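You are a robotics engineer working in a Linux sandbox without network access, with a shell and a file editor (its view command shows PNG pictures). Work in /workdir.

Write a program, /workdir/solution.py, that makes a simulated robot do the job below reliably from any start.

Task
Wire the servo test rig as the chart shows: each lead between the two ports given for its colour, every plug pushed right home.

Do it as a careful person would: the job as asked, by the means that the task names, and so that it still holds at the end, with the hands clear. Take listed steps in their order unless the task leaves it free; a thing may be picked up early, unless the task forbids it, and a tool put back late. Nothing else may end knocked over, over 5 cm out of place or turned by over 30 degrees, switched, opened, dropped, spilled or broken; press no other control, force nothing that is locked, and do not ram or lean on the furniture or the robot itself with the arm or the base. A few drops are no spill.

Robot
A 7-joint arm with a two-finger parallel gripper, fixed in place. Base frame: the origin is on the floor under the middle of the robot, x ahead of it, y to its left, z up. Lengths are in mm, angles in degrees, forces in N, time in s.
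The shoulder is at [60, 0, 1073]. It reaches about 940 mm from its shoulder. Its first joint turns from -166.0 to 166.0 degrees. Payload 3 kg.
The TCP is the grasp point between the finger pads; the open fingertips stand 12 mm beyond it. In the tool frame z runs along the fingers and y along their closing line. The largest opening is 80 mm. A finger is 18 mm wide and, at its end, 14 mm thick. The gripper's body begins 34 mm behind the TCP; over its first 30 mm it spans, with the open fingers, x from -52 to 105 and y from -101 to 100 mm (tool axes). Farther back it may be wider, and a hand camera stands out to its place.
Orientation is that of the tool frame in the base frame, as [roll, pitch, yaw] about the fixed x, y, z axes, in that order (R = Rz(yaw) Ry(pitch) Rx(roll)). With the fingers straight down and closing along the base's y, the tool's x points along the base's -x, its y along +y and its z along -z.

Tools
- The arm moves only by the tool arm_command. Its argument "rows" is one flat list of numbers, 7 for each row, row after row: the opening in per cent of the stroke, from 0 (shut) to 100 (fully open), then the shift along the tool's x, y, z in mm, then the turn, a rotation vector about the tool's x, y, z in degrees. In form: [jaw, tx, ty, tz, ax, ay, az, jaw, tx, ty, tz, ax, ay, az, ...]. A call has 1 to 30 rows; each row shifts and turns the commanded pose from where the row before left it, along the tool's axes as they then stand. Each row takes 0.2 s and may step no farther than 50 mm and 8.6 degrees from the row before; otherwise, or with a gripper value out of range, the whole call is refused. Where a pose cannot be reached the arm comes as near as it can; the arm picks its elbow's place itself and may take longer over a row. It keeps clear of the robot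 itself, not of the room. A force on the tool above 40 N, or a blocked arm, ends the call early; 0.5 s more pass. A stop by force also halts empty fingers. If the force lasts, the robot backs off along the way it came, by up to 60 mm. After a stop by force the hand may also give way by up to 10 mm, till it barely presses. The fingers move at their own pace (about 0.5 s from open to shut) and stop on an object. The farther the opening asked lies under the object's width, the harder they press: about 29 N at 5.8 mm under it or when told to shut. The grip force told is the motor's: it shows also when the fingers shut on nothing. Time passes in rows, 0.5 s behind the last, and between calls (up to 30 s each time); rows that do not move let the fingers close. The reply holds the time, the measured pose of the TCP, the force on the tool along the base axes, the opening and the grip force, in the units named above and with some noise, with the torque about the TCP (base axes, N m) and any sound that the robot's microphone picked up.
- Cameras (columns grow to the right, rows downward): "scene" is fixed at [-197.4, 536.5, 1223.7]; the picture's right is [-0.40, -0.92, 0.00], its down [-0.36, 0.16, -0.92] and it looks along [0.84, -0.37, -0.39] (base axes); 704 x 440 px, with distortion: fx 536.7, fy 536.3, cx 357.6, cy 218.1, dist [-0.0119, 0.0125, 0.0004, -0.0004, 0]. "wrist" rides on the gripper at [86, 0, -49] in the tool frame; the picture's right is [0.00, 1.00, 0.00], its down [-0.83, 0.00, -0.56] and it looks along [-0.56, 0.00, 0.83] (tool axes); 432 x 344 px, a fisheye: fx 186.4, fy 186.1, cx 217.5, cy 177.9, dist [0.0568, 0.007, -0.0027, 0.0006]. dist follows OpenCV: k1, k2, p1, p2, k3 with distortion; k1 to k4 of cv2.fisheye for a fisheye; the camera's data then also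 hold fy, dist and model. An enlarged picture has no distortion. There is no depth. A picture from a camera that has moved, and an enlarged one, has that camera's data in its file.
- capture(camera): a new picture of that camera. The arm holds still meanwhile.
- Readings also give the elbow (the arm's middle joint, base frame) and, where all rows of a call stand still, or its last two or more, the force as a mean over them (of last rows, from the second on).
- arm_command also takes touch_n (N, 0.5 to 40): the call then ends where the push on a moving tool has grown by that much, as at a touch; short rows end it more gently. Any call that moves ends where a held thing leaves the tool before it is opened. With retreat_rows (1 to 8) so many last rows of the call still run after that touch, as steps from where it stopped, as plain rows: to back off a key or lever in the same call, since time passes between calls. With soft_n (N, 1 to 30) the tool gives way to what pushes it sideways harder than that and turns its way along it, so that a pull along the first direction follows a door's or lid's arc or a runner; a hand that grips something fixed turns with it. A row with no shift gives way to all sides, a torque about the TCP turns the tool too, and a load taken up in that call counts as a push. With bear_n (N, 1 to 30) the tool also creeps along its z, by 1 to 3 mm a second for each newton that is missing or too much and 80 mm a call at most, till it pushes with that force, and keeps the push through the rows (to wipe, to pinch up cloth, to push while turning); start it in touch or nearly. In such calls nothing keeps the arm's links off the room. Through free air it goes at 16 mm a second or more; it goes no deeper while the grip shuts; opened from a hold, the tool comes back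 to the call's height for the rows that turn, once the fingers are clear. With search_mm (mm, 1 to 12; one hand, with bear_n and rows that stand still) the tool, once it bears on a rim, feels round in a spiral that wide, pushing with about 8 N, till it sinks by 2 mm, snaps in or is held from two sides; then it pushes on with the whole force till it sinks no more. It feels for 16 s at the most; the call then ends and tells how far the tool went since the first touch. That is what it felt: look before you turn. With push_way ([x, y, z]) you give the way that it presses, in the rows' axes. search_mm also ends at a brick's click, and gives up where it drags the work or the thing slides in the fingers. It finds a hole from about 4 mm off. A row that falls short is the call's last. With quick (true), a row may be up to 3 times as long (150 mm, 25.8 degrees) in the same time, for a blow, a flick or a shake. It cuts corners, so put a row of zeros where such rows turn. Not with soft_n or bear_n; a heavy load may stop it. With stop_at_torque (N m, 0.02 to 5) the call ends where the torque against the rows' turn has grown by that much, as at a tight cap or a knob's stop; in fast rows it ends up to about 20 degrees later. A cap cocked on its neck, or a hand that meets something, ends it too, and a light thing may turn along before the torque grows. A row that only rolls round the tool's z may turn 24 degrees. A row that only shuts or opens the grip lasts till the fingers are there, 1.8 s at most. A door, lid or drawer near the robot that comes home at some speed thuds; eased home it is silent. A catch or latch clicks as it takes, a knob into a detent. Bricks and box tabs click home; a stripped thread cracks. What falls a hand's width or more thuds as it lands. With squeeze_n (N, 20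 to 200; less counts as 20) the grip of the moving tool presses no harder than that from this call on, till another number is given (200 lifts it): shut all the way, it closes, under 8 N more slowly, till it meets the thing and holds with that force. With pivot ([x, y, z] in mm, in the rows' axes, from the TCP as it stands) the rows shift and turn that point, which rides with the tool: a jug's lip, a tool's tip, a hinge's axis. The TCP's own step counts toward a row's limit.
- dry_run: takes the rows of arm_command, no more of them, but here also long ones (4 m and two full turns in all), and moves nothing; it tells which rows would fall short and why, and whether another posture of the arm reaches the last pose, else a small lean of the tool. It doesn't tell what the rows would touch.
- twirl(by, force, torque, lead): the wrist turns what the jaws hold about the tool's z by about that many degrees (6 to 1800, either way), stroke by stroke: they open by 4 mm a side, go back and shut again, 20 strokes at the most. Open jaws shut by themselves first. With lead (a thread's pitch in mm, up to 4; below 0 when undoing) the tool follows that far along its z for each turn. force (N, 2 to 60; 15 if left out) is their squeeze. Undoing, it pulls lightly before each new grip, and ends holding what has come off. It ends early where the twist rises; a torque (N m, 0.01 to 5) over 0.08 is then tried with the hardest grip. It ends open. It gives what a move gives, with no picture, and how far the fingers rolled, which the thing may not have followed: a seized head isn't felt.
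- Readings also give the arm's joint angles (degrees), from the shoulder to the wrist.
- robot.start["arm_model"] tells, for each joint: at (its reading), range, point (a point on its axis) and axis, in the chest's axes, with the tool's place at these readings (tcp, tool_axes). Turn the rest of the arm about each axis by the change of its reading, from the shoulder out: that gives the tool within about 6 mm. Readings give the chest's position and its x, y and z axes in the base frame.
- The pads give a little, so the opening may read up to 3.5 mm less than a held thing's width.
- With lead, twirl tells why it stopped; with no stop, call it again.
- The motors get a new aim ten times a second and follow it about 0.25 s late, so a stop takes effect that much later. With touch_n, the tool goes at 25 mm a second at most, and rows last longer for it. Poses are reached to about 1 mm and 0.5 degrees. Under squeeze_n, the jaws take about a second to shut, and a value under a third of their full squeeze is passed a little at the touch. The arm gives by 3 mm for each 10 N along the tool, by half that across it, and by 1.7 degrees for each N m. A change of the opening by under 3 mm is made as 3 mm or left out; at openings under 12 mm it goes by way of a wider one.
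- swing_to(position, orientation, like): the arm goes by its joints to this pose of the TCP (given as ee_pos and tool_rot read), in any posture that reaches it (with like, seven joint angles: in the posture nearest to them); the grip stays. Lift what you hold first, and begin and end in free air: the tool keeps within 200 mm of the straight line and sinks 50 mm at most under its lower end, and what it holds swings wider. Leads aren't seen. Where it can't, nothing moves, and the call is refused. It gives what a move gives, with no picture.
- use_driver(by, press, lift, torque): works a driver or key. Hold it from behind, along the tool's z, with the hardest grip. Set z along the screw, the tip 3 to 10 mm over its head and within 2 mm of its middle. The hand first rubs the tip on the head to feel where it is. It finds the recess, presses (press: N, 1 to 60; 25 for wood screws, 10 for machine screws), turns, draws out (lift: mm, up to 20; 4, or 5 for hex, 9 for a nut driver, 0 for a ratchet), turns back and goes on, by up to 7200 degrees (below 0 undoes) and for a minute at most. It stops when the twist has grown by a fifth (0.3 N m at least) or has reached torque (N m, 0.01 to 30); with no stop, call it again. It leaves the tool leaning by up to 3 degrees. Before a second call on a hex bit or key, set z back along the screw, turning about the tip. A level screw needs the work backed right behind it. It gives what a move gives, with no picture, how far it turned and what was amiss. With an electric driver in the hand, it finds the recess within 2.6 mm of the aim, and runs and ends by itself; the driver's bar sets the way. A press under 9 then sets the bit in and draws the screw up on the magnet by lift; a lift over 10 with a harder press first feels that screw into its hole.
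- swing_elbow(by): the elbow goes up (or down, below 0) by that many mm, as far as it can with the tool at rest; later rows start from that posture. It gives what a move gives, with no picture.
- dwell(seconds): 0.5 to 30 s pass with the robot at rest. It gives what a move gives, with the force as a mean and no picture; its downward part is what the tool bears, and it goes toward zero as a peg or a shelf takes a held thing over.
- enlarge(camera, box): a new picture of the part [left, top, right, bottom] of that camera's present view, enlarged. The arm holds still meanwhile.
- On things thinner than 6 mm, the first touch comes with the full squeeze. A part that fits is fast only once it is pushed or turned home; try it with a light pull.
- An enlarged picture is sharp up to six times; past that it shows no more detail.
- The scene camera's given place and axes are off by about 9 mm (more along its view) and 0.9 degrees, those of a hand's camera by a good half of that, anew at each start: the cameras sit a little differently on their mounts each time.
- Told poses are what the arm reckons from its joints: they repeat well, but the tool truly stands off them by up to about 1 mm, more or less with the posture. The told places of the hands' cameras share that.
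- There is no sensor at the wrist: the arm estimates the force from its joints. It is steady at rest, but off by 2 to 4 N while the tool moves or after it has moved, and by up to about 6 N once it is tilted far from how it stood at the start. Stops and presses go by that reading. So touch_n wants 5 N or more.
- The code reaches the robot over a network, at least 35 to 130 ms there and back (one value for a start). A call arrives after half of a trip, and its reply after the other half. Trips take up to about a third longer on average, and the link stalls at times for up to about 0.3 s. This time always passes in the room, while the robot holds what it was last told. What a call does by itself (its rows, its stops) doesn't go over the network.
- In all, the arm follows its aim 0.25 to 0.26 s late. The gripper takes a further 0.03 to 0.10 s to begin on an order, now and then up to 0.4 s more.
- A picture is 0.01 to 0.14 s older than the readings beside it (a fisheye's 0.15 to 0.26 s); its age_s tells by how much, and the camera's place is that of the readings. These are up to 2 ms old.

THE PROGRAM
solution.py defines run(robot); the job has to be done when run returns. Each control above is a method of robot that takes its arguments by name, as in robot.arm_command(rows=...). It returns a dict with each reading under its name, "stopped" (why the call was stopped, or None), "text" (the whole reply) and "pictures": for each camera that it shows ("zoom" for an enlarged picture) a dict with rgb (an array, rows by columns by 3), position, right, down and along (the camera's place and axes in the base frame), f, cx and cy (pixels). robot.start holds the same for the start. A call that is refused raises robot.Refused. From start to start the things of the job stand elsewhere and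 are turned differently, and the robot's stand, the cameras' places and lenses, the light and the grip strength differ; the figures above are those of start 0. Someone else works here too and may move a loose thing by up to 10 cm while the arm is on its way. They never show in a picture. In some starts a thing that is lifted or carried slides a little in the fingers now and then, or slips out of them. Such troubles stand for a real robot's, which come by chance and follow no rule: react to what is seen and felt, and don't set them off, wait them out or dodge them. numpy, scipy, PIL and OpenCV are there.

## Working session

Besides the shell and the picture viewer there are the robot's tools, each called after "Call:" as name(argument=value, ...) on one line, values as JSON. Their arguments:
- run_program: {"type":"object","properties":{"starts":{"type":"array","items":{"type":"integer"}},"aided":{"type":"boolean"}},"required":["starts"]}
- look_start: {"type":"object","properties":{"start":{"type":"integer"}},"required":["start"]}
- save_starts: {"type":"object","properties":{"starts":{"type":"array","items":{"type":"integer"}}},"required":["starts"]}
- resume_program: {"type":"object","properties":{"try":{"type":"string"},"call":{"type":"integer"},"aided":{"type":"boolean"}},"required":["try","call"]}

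Start 0 reads:
time_s: 0.0
ee_pos: [438.2, -170.5, 1059.1]
tool_rot: [-180.0, 0.0, -180.0]
force: [0.0, 0.0, 0.0]
torque: [0.0, 0.0, 0.0]
opening: 79.9
finger_force: 0.0
joint angles: [-6.4, -23.3, -16.9, 143.7, -7.7, 58.9, -18.0]
elbow: [5.0, -18.0, 1393.9]
chest position: [0.1, -0.2, 1073.0]
chest axes: [[1.0, 0.0, 0.0], [0.0, 1.0, 0.0], [0.0, 0.0, 1.0]]
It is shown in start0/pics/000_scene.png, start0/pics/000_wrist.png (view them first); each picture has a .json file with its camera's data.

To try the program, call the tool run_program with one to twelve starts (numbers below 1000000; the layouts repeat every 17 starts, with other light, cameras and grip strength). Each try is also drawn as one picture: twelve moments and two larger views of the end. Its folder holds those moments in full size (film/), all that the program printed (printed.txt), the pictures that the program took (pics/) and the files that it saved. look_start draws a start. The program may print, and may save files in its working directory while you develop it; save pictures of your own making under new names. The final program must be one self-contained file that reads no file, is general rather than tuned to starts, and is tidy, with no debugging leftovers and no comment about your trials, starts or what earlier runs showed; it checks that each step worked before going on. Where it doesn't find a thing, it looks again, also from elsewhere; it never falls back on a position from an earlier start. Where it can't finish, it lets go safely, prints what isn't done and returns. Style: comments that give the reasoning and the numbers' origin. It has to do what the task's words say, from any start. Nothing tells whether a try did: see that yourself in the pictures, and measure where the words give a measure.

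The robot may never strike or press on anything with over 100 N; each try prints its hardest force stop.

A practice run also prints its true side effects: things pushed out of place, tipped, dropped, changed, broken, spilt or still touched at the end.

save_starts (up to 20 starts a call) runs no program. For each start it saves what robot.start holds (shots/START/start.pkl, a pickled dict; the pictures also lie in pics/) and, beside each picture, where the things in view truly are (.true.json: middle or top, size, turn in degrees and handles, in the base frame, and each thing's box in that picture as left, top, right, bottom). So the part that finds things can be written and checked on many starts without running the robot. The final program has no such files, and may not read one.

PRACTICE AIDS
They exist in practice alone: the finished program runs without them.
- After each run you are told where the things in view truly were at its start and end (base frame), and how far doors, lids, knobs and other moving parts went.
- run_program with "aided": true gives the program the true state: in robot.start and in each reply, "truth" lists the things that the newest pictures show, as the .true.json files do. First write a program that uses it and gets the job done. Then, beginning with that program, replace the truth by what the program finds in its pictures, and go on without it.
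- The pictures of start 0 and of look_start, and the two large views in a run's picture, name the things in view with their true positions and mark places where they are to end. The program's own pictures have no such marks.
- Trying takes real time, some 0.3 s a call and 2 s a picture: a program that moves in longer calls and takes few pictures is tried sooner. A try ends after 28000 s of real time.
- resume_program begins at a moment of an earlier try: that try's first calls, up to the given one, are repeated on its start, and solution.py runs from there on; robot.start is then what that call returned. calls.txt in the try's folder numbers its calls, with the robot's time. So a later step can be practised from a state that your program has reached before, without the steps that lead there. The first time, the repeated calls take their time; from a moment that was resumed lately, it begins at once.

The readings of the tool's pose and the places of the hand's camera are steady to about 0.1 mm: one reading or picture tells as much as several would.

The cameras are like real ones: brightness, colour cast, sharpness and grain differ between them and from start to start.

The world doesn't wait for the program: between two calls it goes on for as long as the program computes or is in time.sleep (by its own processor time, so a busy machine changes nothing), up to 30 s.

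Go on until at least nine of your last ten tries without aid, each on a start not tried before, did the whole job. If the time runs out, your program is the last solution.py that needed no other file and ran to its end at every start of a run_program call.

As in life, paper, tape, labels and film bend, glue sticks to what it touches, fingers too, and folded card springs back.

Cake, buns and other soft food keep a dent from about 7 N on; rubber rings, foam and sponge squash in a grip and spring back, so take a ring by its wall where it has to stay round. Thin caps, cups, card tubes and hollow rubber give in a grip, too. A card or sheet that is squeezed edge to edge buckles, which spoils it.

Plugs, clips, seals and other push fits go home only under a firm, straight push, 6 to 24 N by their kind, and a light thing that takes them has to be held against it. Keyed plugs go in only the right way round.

```bash
cd /workdir; ls -laR . | head -50; cat start0/pics/*.json; nproc; free -g; python3 -V; pip list 2>/dev/null
```

```text
.:
total 16
drwxr-xr-x  4 agent agent 4096 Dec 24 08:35 .
drwxr-xr-x 22 root  root  4096 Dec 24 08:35 ..
drwxr-xr-x  2 agent agent 4096 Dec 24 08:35 pics
drwxr-xr-x  3 agent agent 4096 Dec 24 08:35 start0

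./pics:
total 8
drwxr-xr-x 2 agent agent 4096 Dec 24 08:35 .
drwxr-xr-x 4 agent agent 4096 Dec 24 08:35 ..

./start0:
total 12
drwxr-xr-x 3 agent agent 4096 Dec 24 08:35 .
drwxr-xr-x 4 agent agent 4096 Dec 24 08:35 ..
drwxr-xr-x 2 agent agent 4096 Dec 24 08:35 pics

./start0/pics:
total 784
drwxr-xr-x 2 agent agent   4096 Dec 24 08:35 .
drwxr-xr-x 3 agent agent   4096 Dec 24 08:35 ..
-rw-r--r-- 1 agent agent    273 Jan  1  1970 000_scene.json
-rw-r--r-- 1 agent agent 525540 Jan  1  1970 000_scene.png
-rw-r--r-- 1 agent agent    269 Jan  1  1970 000_wrist.json
-rw-r--r-- 1 agent agent 254912 Jan  1  1970 000_wrist.png
{"position": [-197.4, 536.5, 1223.7], "right": [-0.3983, -0.9173, 0.0], "down": [-0.3592, 0.156, -0.9201], "along": [0.844, -0.3665, -0.3916], "f": 536.7, "cx": 357.6, "cy": 218.1, "fy": 536.3, "dist": [-0.0119, 0.0125, 0.0004, -0.0004, 0], "model": "radial", "age_s": 0.1}{"position": [351.6, -169.7, 1108.5], "right": [-0.0004, 1.0, -0.0004], "down": [0.8272, 0.0006, 0.562], "along": [0.562, -0.0001, -0.8272], "f": 186.4, "cx": 217.5, "cy": 177.9, "fy": 186.1, "dist": [0.0568, 0.007, -0.0027, 0.0006], "model": "fisheye", "age_s": 0.205}2
               total        used        free      shared  buff/cache   available
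Mem:               3           0           3           0           0           3
Swap:              0           0           0
Python 3.13.15
```

View /workdir/start0/pics/000_scene.png

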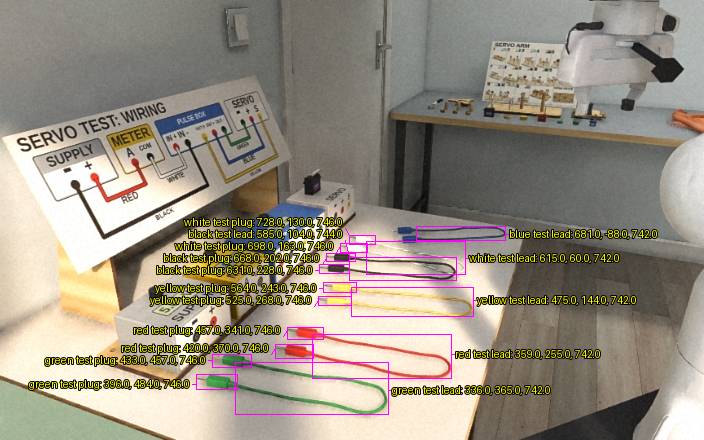

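View /workdir/start0/pics/000_wrist.png

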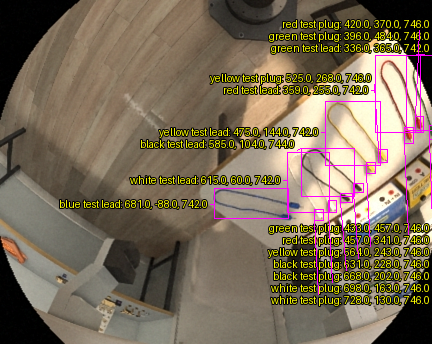

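Call:
save_starts(starts=[0,1,2,3,4,5,6,7,8,9,10,11,12,13,14,15,16])

```text
shots/0: start.pkl, pics/000_scene.true.json, pics/000_wrist.true.json
shots/1: start.pkl, pics/000_scene.true.json, pics/000_wrist.true.json
shots/2: start.pkl, pics/000_scene.true.json, pics/000_wrist.true.json
shots/3: start.pkl, pics/000_scene.true.json, pics/000_wrist.true.json
shots/4: start.pkl, pics/000_scene.true.json, pics/000_wrist.true.json
shots/5: start.pkl, pics/000_scene.true.json, pics/000_wrist.true.json
shots/6: start.pkl, pics/000_scene.true.json, pics/000_wrist.true.json
shots/7: start.pkl, pics/000_scene.true.json, pics/000_wrist.true.json
shots/8: start.pkl, pics/000_scene.true.json, pics/000_wrist.true.json
shots/9: start.pkl, pics/000_scene.true.json, pics/000_wrist.true.json
shots/10: start.pkl, pics/000_scene.true.json, pics/000_wrist.true.json
shots/11: start.pkl, pics/000_scene.true.json, pics/000_wrist.true.json
shots/12: start.pkl, pics/000_scene.true.json, pics/000_wrist.true.json
shots/13: start.pkl, pics/000_scene.true.json, pics/000_wrist.true.json
shots/14: start.pkl, pics/000_scene.true.json, pics/000_wrist.true.json
shots/15: start.pkl, pics/000_scene.true.json, pics/000_wrist.true.json
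shots/16: start.pkl, pics/000_scene.true.json, pics/000_wrist.true.json
```

```bash
cd /workdir; ls -R shots/0; cat shots/0/pics/000_scene.true.json; python3 -c "
import pickle
d=pickle.load(open('shots/0/start.pkl','rb'))
for k,v in d.items():
    if k=='pictures':
        for c,p in v.items(): print(c,{a:(b if a!='rgb' else b.shape) for a,b in p.items()})
    else: print(k,v)
import cv2,scipy,numpy;print(cv2.__version__,scipy.__version__,numpy.__version__)
"; python3 -c "import torch" ; python3 -c "import sklearn"; python3 -c "import matplotlib"; which gcc g++
```

```text
shots/0:
pics
start.pkl

shots/0/pics:
000_scene.json
000_scene.png
000_scene.true.json
000_wrist.json
000_wrist.png
000_wrist.true.json
{"time_s": 0.0, "things": [{"name": "green test lead", "centre": [336.0, 365.0, 742.0], "corners": [[270.0, 306.0, 742.0], [301.0, 285.0, 742.0], [417.0, 435.0, 746.0], [380.0, 462.0, 746.0]], "top_z": 746.0, "box": [235, 362, 388, 414]}, {"name": "green test plug", "centre": [396.0, 484.0, 746.0], "size": [12.0, 12.0, 57.0], "yaw": -36.0, "tilt": 90, "foot_top_z": [740.0, 752.0], "box": [196, 374, 237, 389]}, {"name": "green test plug", "centre": [433.0, 457.0, 746.0], "size": [12.0, 12.0, 57.0], "yaw": -36.0, "tilt": 90, "foot_top_z": [740.0, 752.0], "box": [212, 354, 251, 367]}, {"name": "red test lead", "centre": [359.0, 255.0, 742.0], "corners": [[296.0, 195.0, 742.0], [321.0, 175.0, 742.0], [440.0, 320.0, 746.0], [404.0, 349.0, 746.0]], "top_z": 746.0, "box": [312, 334, 451, 378]}, {"name": "red test plug", "centre": [420.0, 370.0, 746.0], "size": [12.0, 12.0, 57.0], "yaw": -38.0, "tilt": 90, "foot_top_z": [740.0, 752.0], "box": [275, 344, 313, 358]}, {"name": "red test plug", "centre": [457.0, 341.0, 746.0], "size": [12.0, 12.0, 57.0], "yaw": -38.0, "tilt":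 90, "foot_top_z": [740.0, 752.0], "box": [287, 327, 323, 339]}, {"name": "yellow test lead", "centre": [475.0, 144.0, 742.0], "corners": [[412.0, 82.0, 742.0], [441.0, 61.0, 742.0], [550.0, 221.0, 746.0], [511.0, 245.0, 746.0]], "top_z": 746.0, "box": [351, 287, 473, 316]}, {"name": "yellow test plug", "centre": [525.0, 268.0, 746.0], "size": [12.0, 12.0, 57.0], "yaw": -32.0, "tilt": 90, "foot_top_z": [740.0, 752.0], "box": [318, 296, 351, 305]}, {"name": "yellow test plug", "centre": [564.0, 243.0, 746.0], "size": [12.0, 12.0, 57.0], "yaw": -32.0, "tilt": 90, "foot_top_z": [740.0, 752.0], "box": [323, 282, 356, 292]}, {"name": "black test lead", "centre": [585.0, 104.0, 744.0], "corners": [[524.0, 43.0, 744.0], [554.0, 23.0, 747.0], [655.0, 179.0, 746.0], [618.0, 205.0, 746.0]], "top_z": 747.0, "box": [349, 257, 456, 280]}, {"name": "black test plug", "centre": [631.0, 228.0, 746.0], "size": [12.0, 12.0, 57.0], "yaw": -30.0, "tilt": 90, "foot_top_z": [740.0, 752.0], "box": [319, 264, 349, 273]}, {"name": "black test plug", "centre": [668.0, 202.0, 746.0], "size": [12.0, 12.0, 57.0], "yaw": -29.0, "tilt": 90, "foot_top_z": [740.0, 752.0], "box": [326, 253, 355, 261]}, {"name": "white test lead", "centre": [615.0, 60.0, 742.0], "corners": [[561.0, -7.0, 742.0], [708.0, 113.0, 746.0], [680.0, 144.0, 746.0], [535.0, 20.0, 742.0]], "top_z": 746.0, "box": [366, 241, 465, 274]}, {"name": "white test plug", "centre": [698.0, 163.0, 746.0], "size": [12.0, 12.0, 57.0], "yaw": -44.0, "tilt": 90, "foot_top_z": [740.0, 752.0], "box": [340, 243, 367, 252]}, {"name": "white test plug", "centre": [728.0, 130.0, 746.0], "size": [12.0, 12.0, 57.0], "yaw": -49.0, "tilt": 90, "foot_top_z": [740.0, 752.0], "box": [349, 235, 375, 244]}, {"name": "blue test lead", "centre": [681.0, -88.0, 742.0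], "corners": [[642.0, -167.0, 742.0], [677.0, -175.0, 742.0], [729.0, 4.0, 746.0], [684.0, 16.0, 746.0]], "top_z": 746.0, "box": [416, 226, 505, 240]}]}stopped None
text time_s: 0.0
ee_pos: [438.2, -170.5, 1059.1]
tool_rot: [-180.0, 0.0, -180.0]
force: [0.0, 0.0, 0.0]
torque: [0.0, 0.0, 0.0]
opening: 79.9
finger_force: 0.0
joint angles: [-6.4, -23.3, -16.9, 143.7, -7.7, 58.9, -18.0]
elbow: [5.0, -18.0, 1393.9]
chest position: [0.1, -0.2, 1073.0]
chest axes: [[1.0, 0.0, 0.0], [0.0, 1.0, 0.0], [0.0, 0.0, 1.0]]
time_s 0.0
ee_pos [438.2, -170.5, 1059.1]
tool_rot [-180.0, 0.0, -180.0]
force [0.0, 0.0, 0.0]
torque [0.0, 0.0, 0.0]
opening 79.9
finger_force 0.0
joint angles [-6.4, -23.3, -16.9, 143.7, -7.7, 58.9, -18.0]
elbow [5.0, -18.0, 1393.9]
chest position [0.1, -0.2, 1073.0]
chest axes [[1.0, 0.0, 0.0], [0.0, 1.0, 0.0], [0.0, 0.0, 1.0]]
scene {'position': array([-197.4,  536.5, 1223.7]), 'right': array([-0.3983, -0.9173,  0.    ]), 'down': array([-0.3592,  0.156 , -0.9201]), 'along': array([ 0.844 , -0.3665, -0.3916]), 'f': 536.7, 'cx': 357.6, 'cy': 218.1, 'fy': 536.3, 'dist': array([-0.0119,  0.0125,  0.0004, -0.0004,  0.    ]), 'model': 'radial', 'age_s': 0.1, 'rgb': (440, 704, 3)}
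wrist {'position': array([ 351.6, -169.7, 1108.5]), 'right': array([-4.e-04,  1.e+00, -4.e-04]), 'down': array([8.272e-01, 6.000e-04, 5.620e-01]), 'along': array([ 5.620e-01, -1.000e-04, -8.272e-01]), 'f': 186.4, 'cx': 217.5, 'cy': 177.9, 'fy': 186.1, 'dist': array([ 0.0568,  0.007 , -0.0027,  0.0006]), 'model': 'fisheye', 'age_s': 0.205, 'rgb': (344, 432, 3)}
arm_model {'at': [-6.41, -23.34, -16.92, 143.74, -7.74, 58.93, -18.01], 'range': [[-164.0, 164.0], [-99.0, 99.0], [-164.0, 164.0], [6.0, 174.0], [-164.0, 164.0], [-33.0, 179.0], [-209.0, 119.0]], 'point': [[60.0, 0.0, 0.0], [60.0, 0.0, 0.0], [-64.4, 14.0, 290.2], [4.9, -18.0, 321.4], [354.4, -143.2, 193.2], [354.4, -143.2, 193.2], [438.1, -170.4, 86.2]], 'axis': [[0.0, 0.0, 1.0], [0.1117, 0.9937, 0.0], [-0.3936, 0.0442, 0.9182], [0.3724, 0.9209, 0.1153], [0.8145, -0.2647, -0.5162], [0.3091, 0.951, -0.0001], [-0.0002, 0.0, -1.0]], 'slides': [False, False, False, False, False, False, False], 'tcp': [438.1, -170.4, -13.8], 'tool_axes': [[-1.0, 0.0, 0.0002], [0.0, 1.0, 0.0], [-0.0002, 0.0, -1.0]]}
4.12.0 1.16.1 2.3.5Traceback (most recent call last):
  File "<string>", line 1, in <module>
    import torch
ModuleNotFoundError: No module named 'torch'
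Traceback (most recent call last):
  File "<string>", line 1, in <module>
    import sklearn
ModuleNotFoundError: No module named 'sklearn'
Traceback (most recent call last):
  File "<string>", line 1, in <module>
    import matplotlib
ModuleNotFoundError: No module named 'matplotlib'
which: no gcc in (/usr/local/sbin:/usr/local/bin:/usr/sbin:/usr/bin:/sbin:/bin)
which: no g++ in (/usr/local/sbin:/usr/local/bin:/usr/sbin:/usr/bin:/sbin:/bin)
```

```bash
cd /workdir; mkdir -p v; python3 -c "
import cv2,numpy as np
for j in range(0,17,6):
    ims=[cv2.imread(f'shots/{i}/pics/000_scene.png') for i in range(j,min(j+6,17))]
    while len(ims)<6: ims.append(ims[0]*0)
    cv2.imwrite(f'v/sc{j}.png',np.vstack([np.hstack(ims[k:k+2]) for k in (0,2,4)]))
"
```

```text
(no output)
```

View /workdir/v/sc0.png

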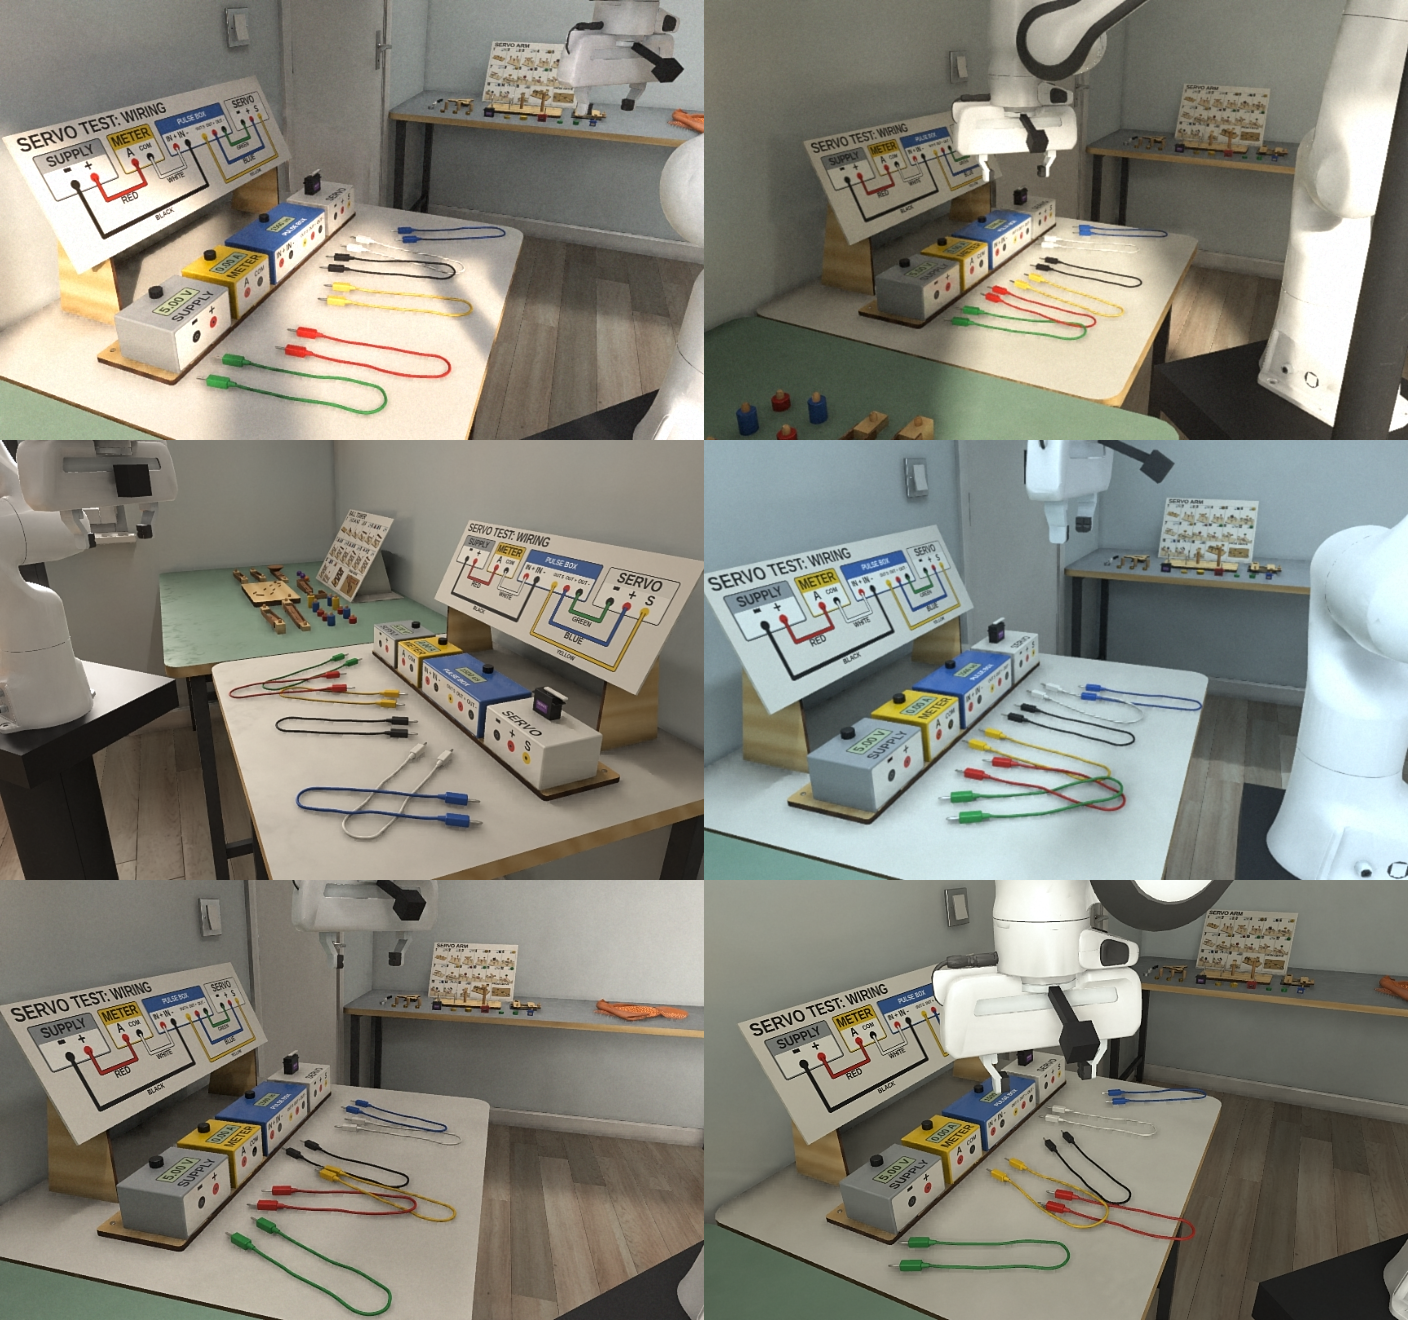

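View /workdir/v/sc6.png

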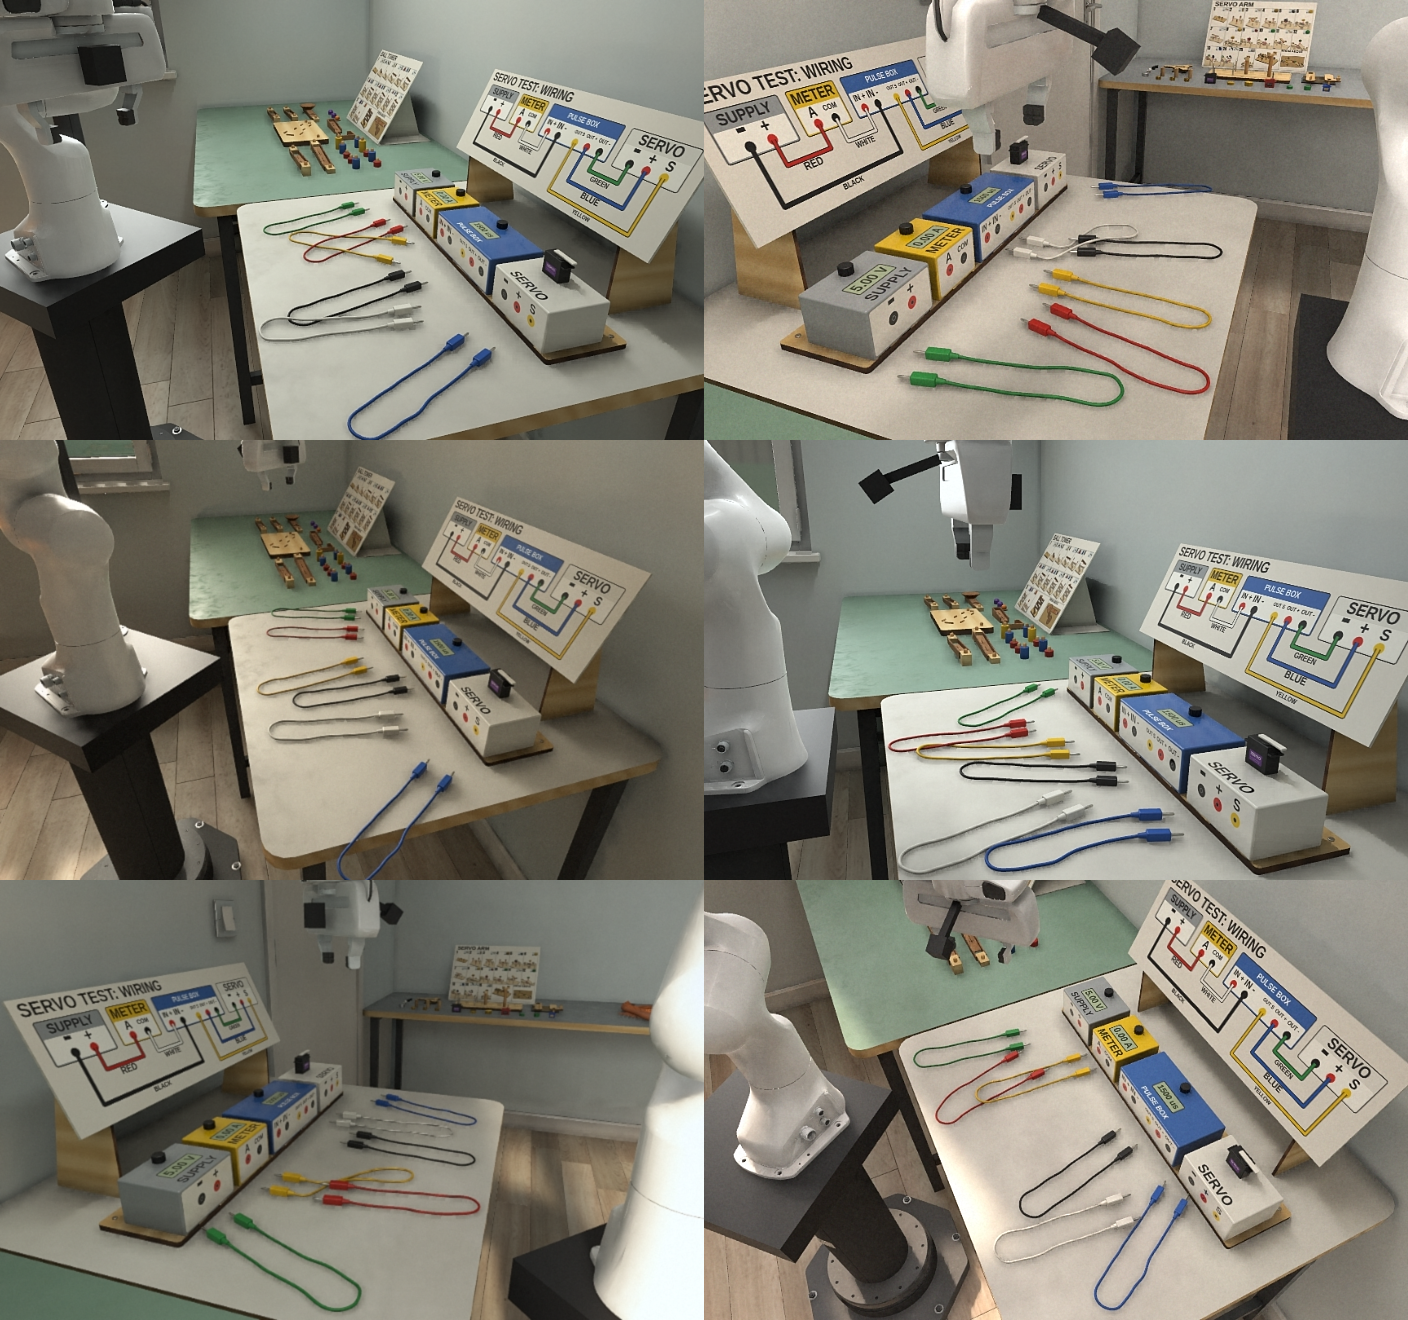

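View /workdir/v/sc12.png

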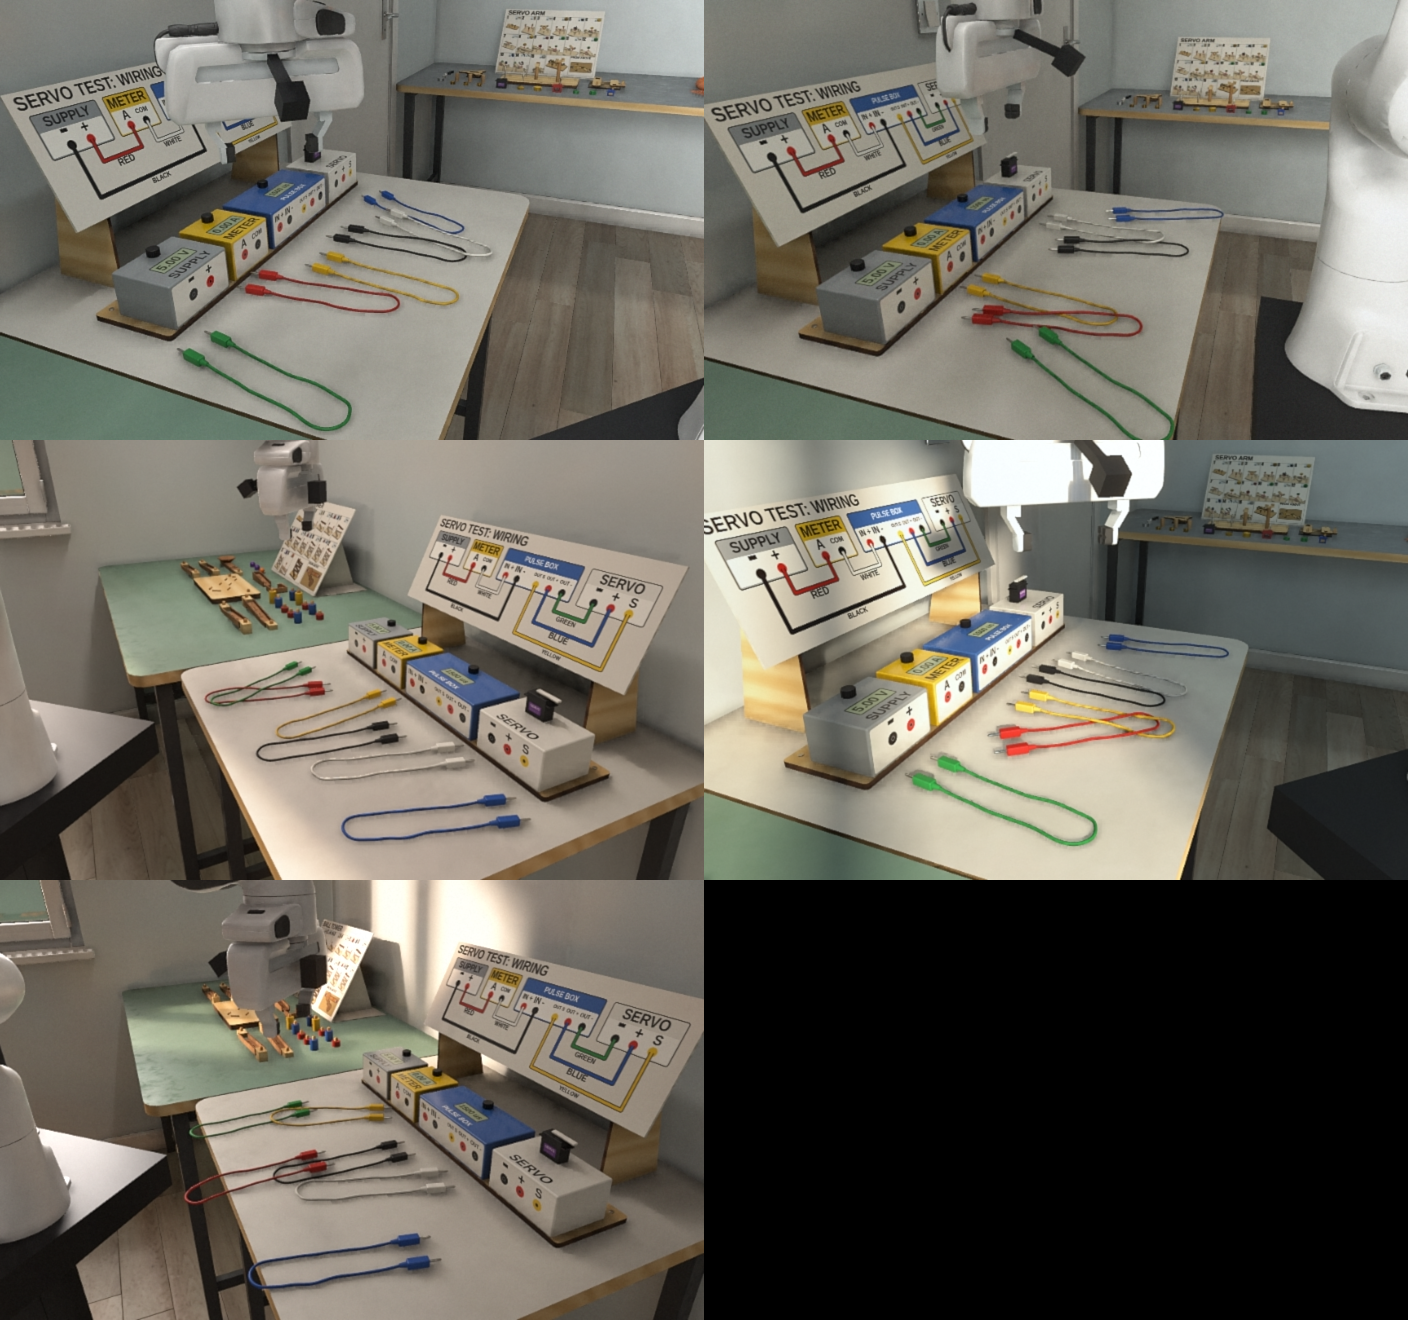

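```bash
cd /workdir; python3 -c "
import pickle,json,numpy as np
for i in range(17):
    d=pickle.load(open(f'shots/{i}/start.pkl','rb'))
    print(i,d['ee_pos'],d['tool_rot'],d['chest position'],d['joint angles'],d['pictures']['scene']['position'],d['pictures']['scene']['f'], d['pictures']['wrist']['f'],d['pictures']['wrist']['cx'],d['pictures']['wrist']['cy'])
    seen={}
    for c in ('scene','wrist'):
        for t in json.load(open(f'shots/{i}/pics/000_{c}.true.json'))['things']:
            seen[(t['name'],tuple(t['centre']))]=t
    print('   ',[(k[0].split()[0],*map(int,k[1]),t.get('yaw')) for k,t in seen.items() if 'lead' not in k[0]])
"
python3 -c "
import cv2,numpy as np
ims=[cv2.imread(f'/workdir/shots/{i}/pics/000_wrist.png') for i in range(16)]
cv2.imwrite(f'/workdir/v/wr.png',np.vstack([np.hstack(ims[k:k+4]) for k in (0,4,8,12)]))
"
```

```text
0 [438.2, -170.5, 1059.1] [-180.0, 0.0, -180.0] [0.1, -0.2, 1073.0] [-6.4, -23.3, -16.9, 143.7, -7.7, 58.9, -18.0] [-197.4  536.5 1223.7] 536.7 186.4 217.5 177.9
    [('green', 396, 484, 746, -36.0), ('green', 433, 457, 746, -36.0), ('red', 420, 370, 746, -38.0), ('red', 457, 341, 746, -38.0), ('yellow', 525, 268, 746, -32.0), ('yellow', 564, 243, 746, -32.0), ('black', 631, 228, 746, -30.0), ('black', 668, 202, 746, -29.0), ('white', 698, 163, 746, -44.0), ('white', 728, 130, 746, -49.0)]
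1 [370.3, 374.4, 1021.7] [180.0, 0.1, -179.9] [0.0, -0.1, 1073.3] [50.3, -7.0, 0.0, 134.5, 0.0, 52.4, 50.3] [-516.8  676.1 1244.7] 584.7 186.4 217.5 177.9
    [('green', 409, 469, 746, -36.0), ('green', 445, 440, 746, -38.0), ('red', 483, 386, 746, -58.0), ('red', 512, 363, 746, -55.0), ('yellow', 523, 312, 746, -60.0), ('yellow', 546, 273, 746, -60.0), ('black', 592, 239, 746, -47.0), ('black', 623, 205, 746, -47.0), ('white', 720, 174, 746, -31.0), ('white', 760, 151, 746, -31.0)]
2 [403.7, -82.1, 1095.9] [-180.0, 0.0, -180.0] [-0.1, 0.0, 1073.1] [-11.7, -36.3, -1.5, 149.2, -1.0, 67.1, -12.6] [ 956.9 -557.7 1165.8] 526.4 186.4 217.5 177.9
    [('green', 432, 469, 746, -22.0), ('green', 475, 452, 746, -22.0), ('red', 471, 364, 746, -45.0), ('red', 521, 299, 750, -62.0), ('yellow', 624, 324, 746, -73.0), ('yellow', 635, 278, 746, -76.0), ('black', 680, 221, 746, -71.0), ('black', 695, 177, 746, -71.0), ('white', 739, 136, 746, -10.0), ('white', 784, 133, 746, -9.0)]
3 [388.9, 20.2, 1120.6] [-179.9, 0.0, 180.0] [0.0, -0.1, 1072.9] [8.2, -42.0, -3.8, 149.2, -2.8, 72.8, 6.2] [ 217.6  633.5 1195.8] 569.1 186.4 217.5 177.9
    [('green', 506, 86, 746, -63.0), ('green', 539, 48, 746, -63.0), ('red', 550, -13, 746, -90.0), ('red', 525, -58, 746, -82.0), ('yellow', 585, -97, 746, -100.0), ('yellow', 577, -142, 746, -100.0), ('black', 566, -213, 746, -99.0), ('black', 559, -258, 746, -99.0), ('white', 563, -326, 746, -108.0), ('white', 549, -370, 746, -108.0)]
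4 [491.1, 257.5, 1106.0] [180.0, 0.0, 180.0] [-0.0, -0.1, 1073.1] [29.8, -9.3, 1.0, 123.9, 0.2, 65.4, 30.7] [-120.6  619.7 1166.9] 512.5 186.4 217.5 177.9
    [('green', 466, 465, 746, -66.0), ('green', 484, 422, 746, -67.0), ('red', 532, 403, 746, -33.0), ('red', 561, 369, 746, -27.0), ('yellow', 571, 281, 746, -70.0), ('yellow', 582, 267, 746, -58.0), ('black', 676, 299, 746, -71.0), ('black', 691, 255, 746, -71.0), ('white', 729, 153, 746, -40.0), ('white', 751, 119, 746, -48.0)]
5 [247.1, 486.9, 1058.0] [180.0, 0.0, 180.0] [0.2, -0.1, 1073.2] [69.0, -3.6, 0.0, 124.8, 0.0, 58.8, 69.0] [-209.   642.9 1269.7] 500.0 186.4 217.5 177.9
    [('green', 358, 657, 746, -19.0), ('green', 401, 642, 746, -19.0), ('red', 409, 424, 746, -42.0), ('red', 434, 400, 746, -38.0), ('yellow', 529, 488, 746, -59.0), ('yellow', 553, 448, 746, -59.0), ('black', 593, 367, 746, -83.0), ('black', 609, 323, 746, -83.0), ('white', 695, 329, 746, -38.0), ('white', 731, 300, 746, -38.0)]
6 [427.9, -154.1, 1081.5] [180.0, 0.0, -180.0] [-0.1, 0.1, 1073.2] [-21.7, -26.7, -1.0, 144.1, -0.5, 62.5, -22.3] [ 962.2 -501.6 1213.4] 508.2 186.4 217.5 177.9
    [('green', 382, 476, 746, -28.0), ('green', 423, 455, 746, -28.0), ('red', 493, 423, 746, -22.0), ('red', 542, 409, 746, -24.0), ('yellow', 571, 360, 747, -78.0), ('yellow', 581, 276, 746, -87.0), ('black', 624, 235, 746, -33.0), ('black', 665, 214, 746, -32.0), ('white', 679, 143, 746, -46.0), ('white', 696, 109, 746, -51.0)]
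7 [439.6, 205.2, 1045.7] [-180.0, 0.0, -179.9] [-0.1, -0.0, 1073.0] [26.8, -18.3, 1.5, 142.3, 0.6, 56.0, 27.8] [ 200.2  671.2 1193.7] 583.1 186.4 217.5 177.9
    [('green', 556, 227, 746, -78.0), ('green', 566, 182, 746, -78.0), ('red', 476, 85, 746, -105.0), ('red', 464, 41, 746, -105.0), ('yellow', 501, -4, 746, -93.0), ('yellow', 498, -49, 746, -93.0), ('black', 490, -131, 746, -72.0), ('black', 504, -175, 746, -72.0), ('white', 584, -92, 746, -93.0), ('white', 581, -138, 746, -93.0)]
8 [153.4, 501.9, 1087.6] [180.0, 0.0, -180.0] [-0.1, 0.0, 1073.1] [78.8, -7.0, 0.7, 124.2, 0.1, 62.8, 79.4] [ 858.8 -436.8 1271.2] 447.2 186.4 217.5 177.9
    [('green', 313, 585, 746, -67.0), ('green', 331, 542, 746, -67.0), ('red', 369, 487, 746, -66.0), ('red', 388, 446, 746, -66.0), ('yellow', 442, 345, 746, -37.0), ('yellow', 479, 318, 746, -37.0), ('black', 555, 322, 746, -47.0), ('black', 587, 288, 746, -47.0), ('white', 597, 200, 746, -57.0), ('white', 623, 161, 746, -57.0)]
9 [345.9, -276.2, 1080.9] [180.0, -0.1, 180.0] [0.0, 0.1, 1073.0] [-15.5, -29.9, -26.0, 144.0, -14.1, 64.1, -32.1] [ 234.2 -894.7 1139.2] 571.5 186.4 217.5 177.9
    [('green', 554, 207, 746, -55.0), ('green', 580, 170, 746, -55.0), ('red', 478, 28, 746, -88.0), ('red', 470, -13, 746, -85.0), ('yellow', 519, -68, 746, -99.0), ('yellow', 511, -113, 746, -106.0), ('black', 565, -172, 746, -112.0), ('black', 548, -215, 746, -112.0), ('white', 460, -234, 746, -73.0), ('white', 473, -278, 746, -73.0)]
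10 [232.6, -493.7, 1088.8] [-179.8, 0.0, 180.0] [-0.1, -0.0, 1073.0] [-68.3, -5.1, -2.3, 121.9, -0.3, 63.0, -70.5] [ 581.4  262.3 1153.3] 507.3 186.4 217.5 177.9
    [('green', 491, -344, 746, -155.0), ('green', 449, -363, 746, -155.0), ('red', 315, -356, 746, -126.0), ('red', 288, -393, 746, -126.0), ('yellow', 378, -418, 746, -134.0), ('yellow', 346, -451, 746, -134.0), ('black', 196, -517, 746, -138.0), ('black', 162, -548, 746, -138.0), ('white', 171, -621, 746, -132.0), ('white', 140, -655, 746, -132.0)]
11 [235.5, -337.9, 1089.3] [179.8, -0.1, 180.0] [-0.2, 0.0, 1073.1] [-59.5, -30.5, -2.8, 145.9, -1.5, 64.8, -61.3] [-344.4 -685.  1583.3] 526.5 186.4 217.5 177.9
    [('green', 395, -305, 746, -146.0), ('green', 359, -330, 746, -144.0), ('red', 330, -330, 746, -124.0), ('red', 302, -400, 746, -127.0), ('yellow', 368, -458, 746, -140.0), ('yellow', 337, -489, 746, -140.0), ('black', 199, -585, 746, -122.0), ('black', 175, -624, 746, -122.0), ('white', 76, -632, 746, -141.0), ('white', 40, -661, 746, -141.0)]
12 [388.5, 403.1, 1024.2] [180.0, 0.0, 180.0] [0.1, -0.0, 1072.8] [50.4, -1.7, 0.5, 127.8, 0.0, 53.8, 50.8] [-182.1  533.2 1197.7] 565.3 186.4 217.5 177.9
    [('green', 435, 515, 746, -56.0), ('green', 461, 476, 746, -56.0), ('red', 565, 407, 746, -39.0), ('red', 601, 379, 746, -39.0), ('yellow', 589, 294, 746, -50.0), ('yellow', 618, 258, 746, -50.0), ('black', 680, 224, 746, -43.0), ('black', 707, 185, 746, -41.0), ('white', 718, 116, 746, -68.0), ('white', 743, 81, 746, -66.0)]
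13 [497.2, 64.2, 1036.2] [-180.0, 0.0, -179.9] [0.0, -0.1, 1072.9] [7.0, -15.8, 1.3, 141.4, 0.4, 54.4, 7.9] [ 206.2  641.8 1154.9] 540.0 186.4 217.5 177.9
    [('green', 456, 117, 746, -119.0), ('green', 434, 77, 746, -119.0), ('red', 536, 72, 746, -79.0), ('red', 533, 46, 746, -76.0), ('yellow', 584, 1, 746, -97.0), ('yellow', 580, -43, 746, -94.0), ('black', 502, -185, 746, -73.0), ('black', 506, -229, 746, -74.0), ('white', 563, -286, 746, -91.0), ('white', 564, -332, 746, -93.0)]
14 [368.3, 417.4, 1065.6] [-180.0, 0.0, 180.0] [-0.1, -0.0, 1073.3] [53.2, -4.5, 0.4, 124.7, 0.0, 59.7, 53.6] [ 775.8 -474.  1223.4] 542.0 186.4 217.5 177.9
    [('green', 297, 521, 746, -21.0), ('green', 337, 504, 746, -23.0), ('red', 385, 445, 746, -65.0), ('red', 402, 415, 746, -58.0), ('yellow', 511, 440, 746, -36.0), ('yellow', 548, 413, 746, -36.0), ('black', 558, 323, 746, -55.0), ('black', 584, 285, 746, -55.0), ('white', 679, 287, 746, -61.0), ('white', 701, 247, 746, -61.0)]
15 [258.6, 456.9, 1048.2] [180.0, 0.0, 179.9] [-0.0, 0.1, 1072.9] [64.9, -6.9, 1.6, 130.2, 0.2, 56.8, 66.4] [-279.2  690.9 1161.8] 584.7 186.4 217.5 177.9
    [('green', 330, 614, 746, -53.0), ('green', 358, 578, 746, -53.0), ('red', 357, 486, 746, -6.0), ('red', 403, 481, 746, -6.0), ('yellow', 470, 435, 746, -43.0), ('yellow', 501, 401, 746, -45.0), ('black', 560, 385, 746, -48.0), ('black', 591, 351, 746, -48.0), ('white', 602, 310, 746, -57.0), ('white', 628, 271, 746, -57.0)]
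16 [451.1, 182.1, 1034.9] [-180.0, 0.0, 180.0] [-0.2, -0.1, 1073.1] [24.7, -17.5, 0.2, 143.3, 0.1, 54.3, 24.9] [ 791.7 -436.5 1244.1] 531.2 186.4 217.5 177.9
    [('green', 295, 475, 746, -44.0), ('green', 328, 443, 746, -44.0), ('red', 412, 297, 746, -47.0), ('red', 444, 265, 746, -47.0), ('yellow', 465, 516, 746, -72.0), ('yellow', 480, 472, 746, -72.0), ('black', 536, 377, 746, -49.0), ('black', 566, 342, 746, -49.0), ('white', 628, 312, 746, -64.0), ('white', 648, 271, 746, -64.0)]
```

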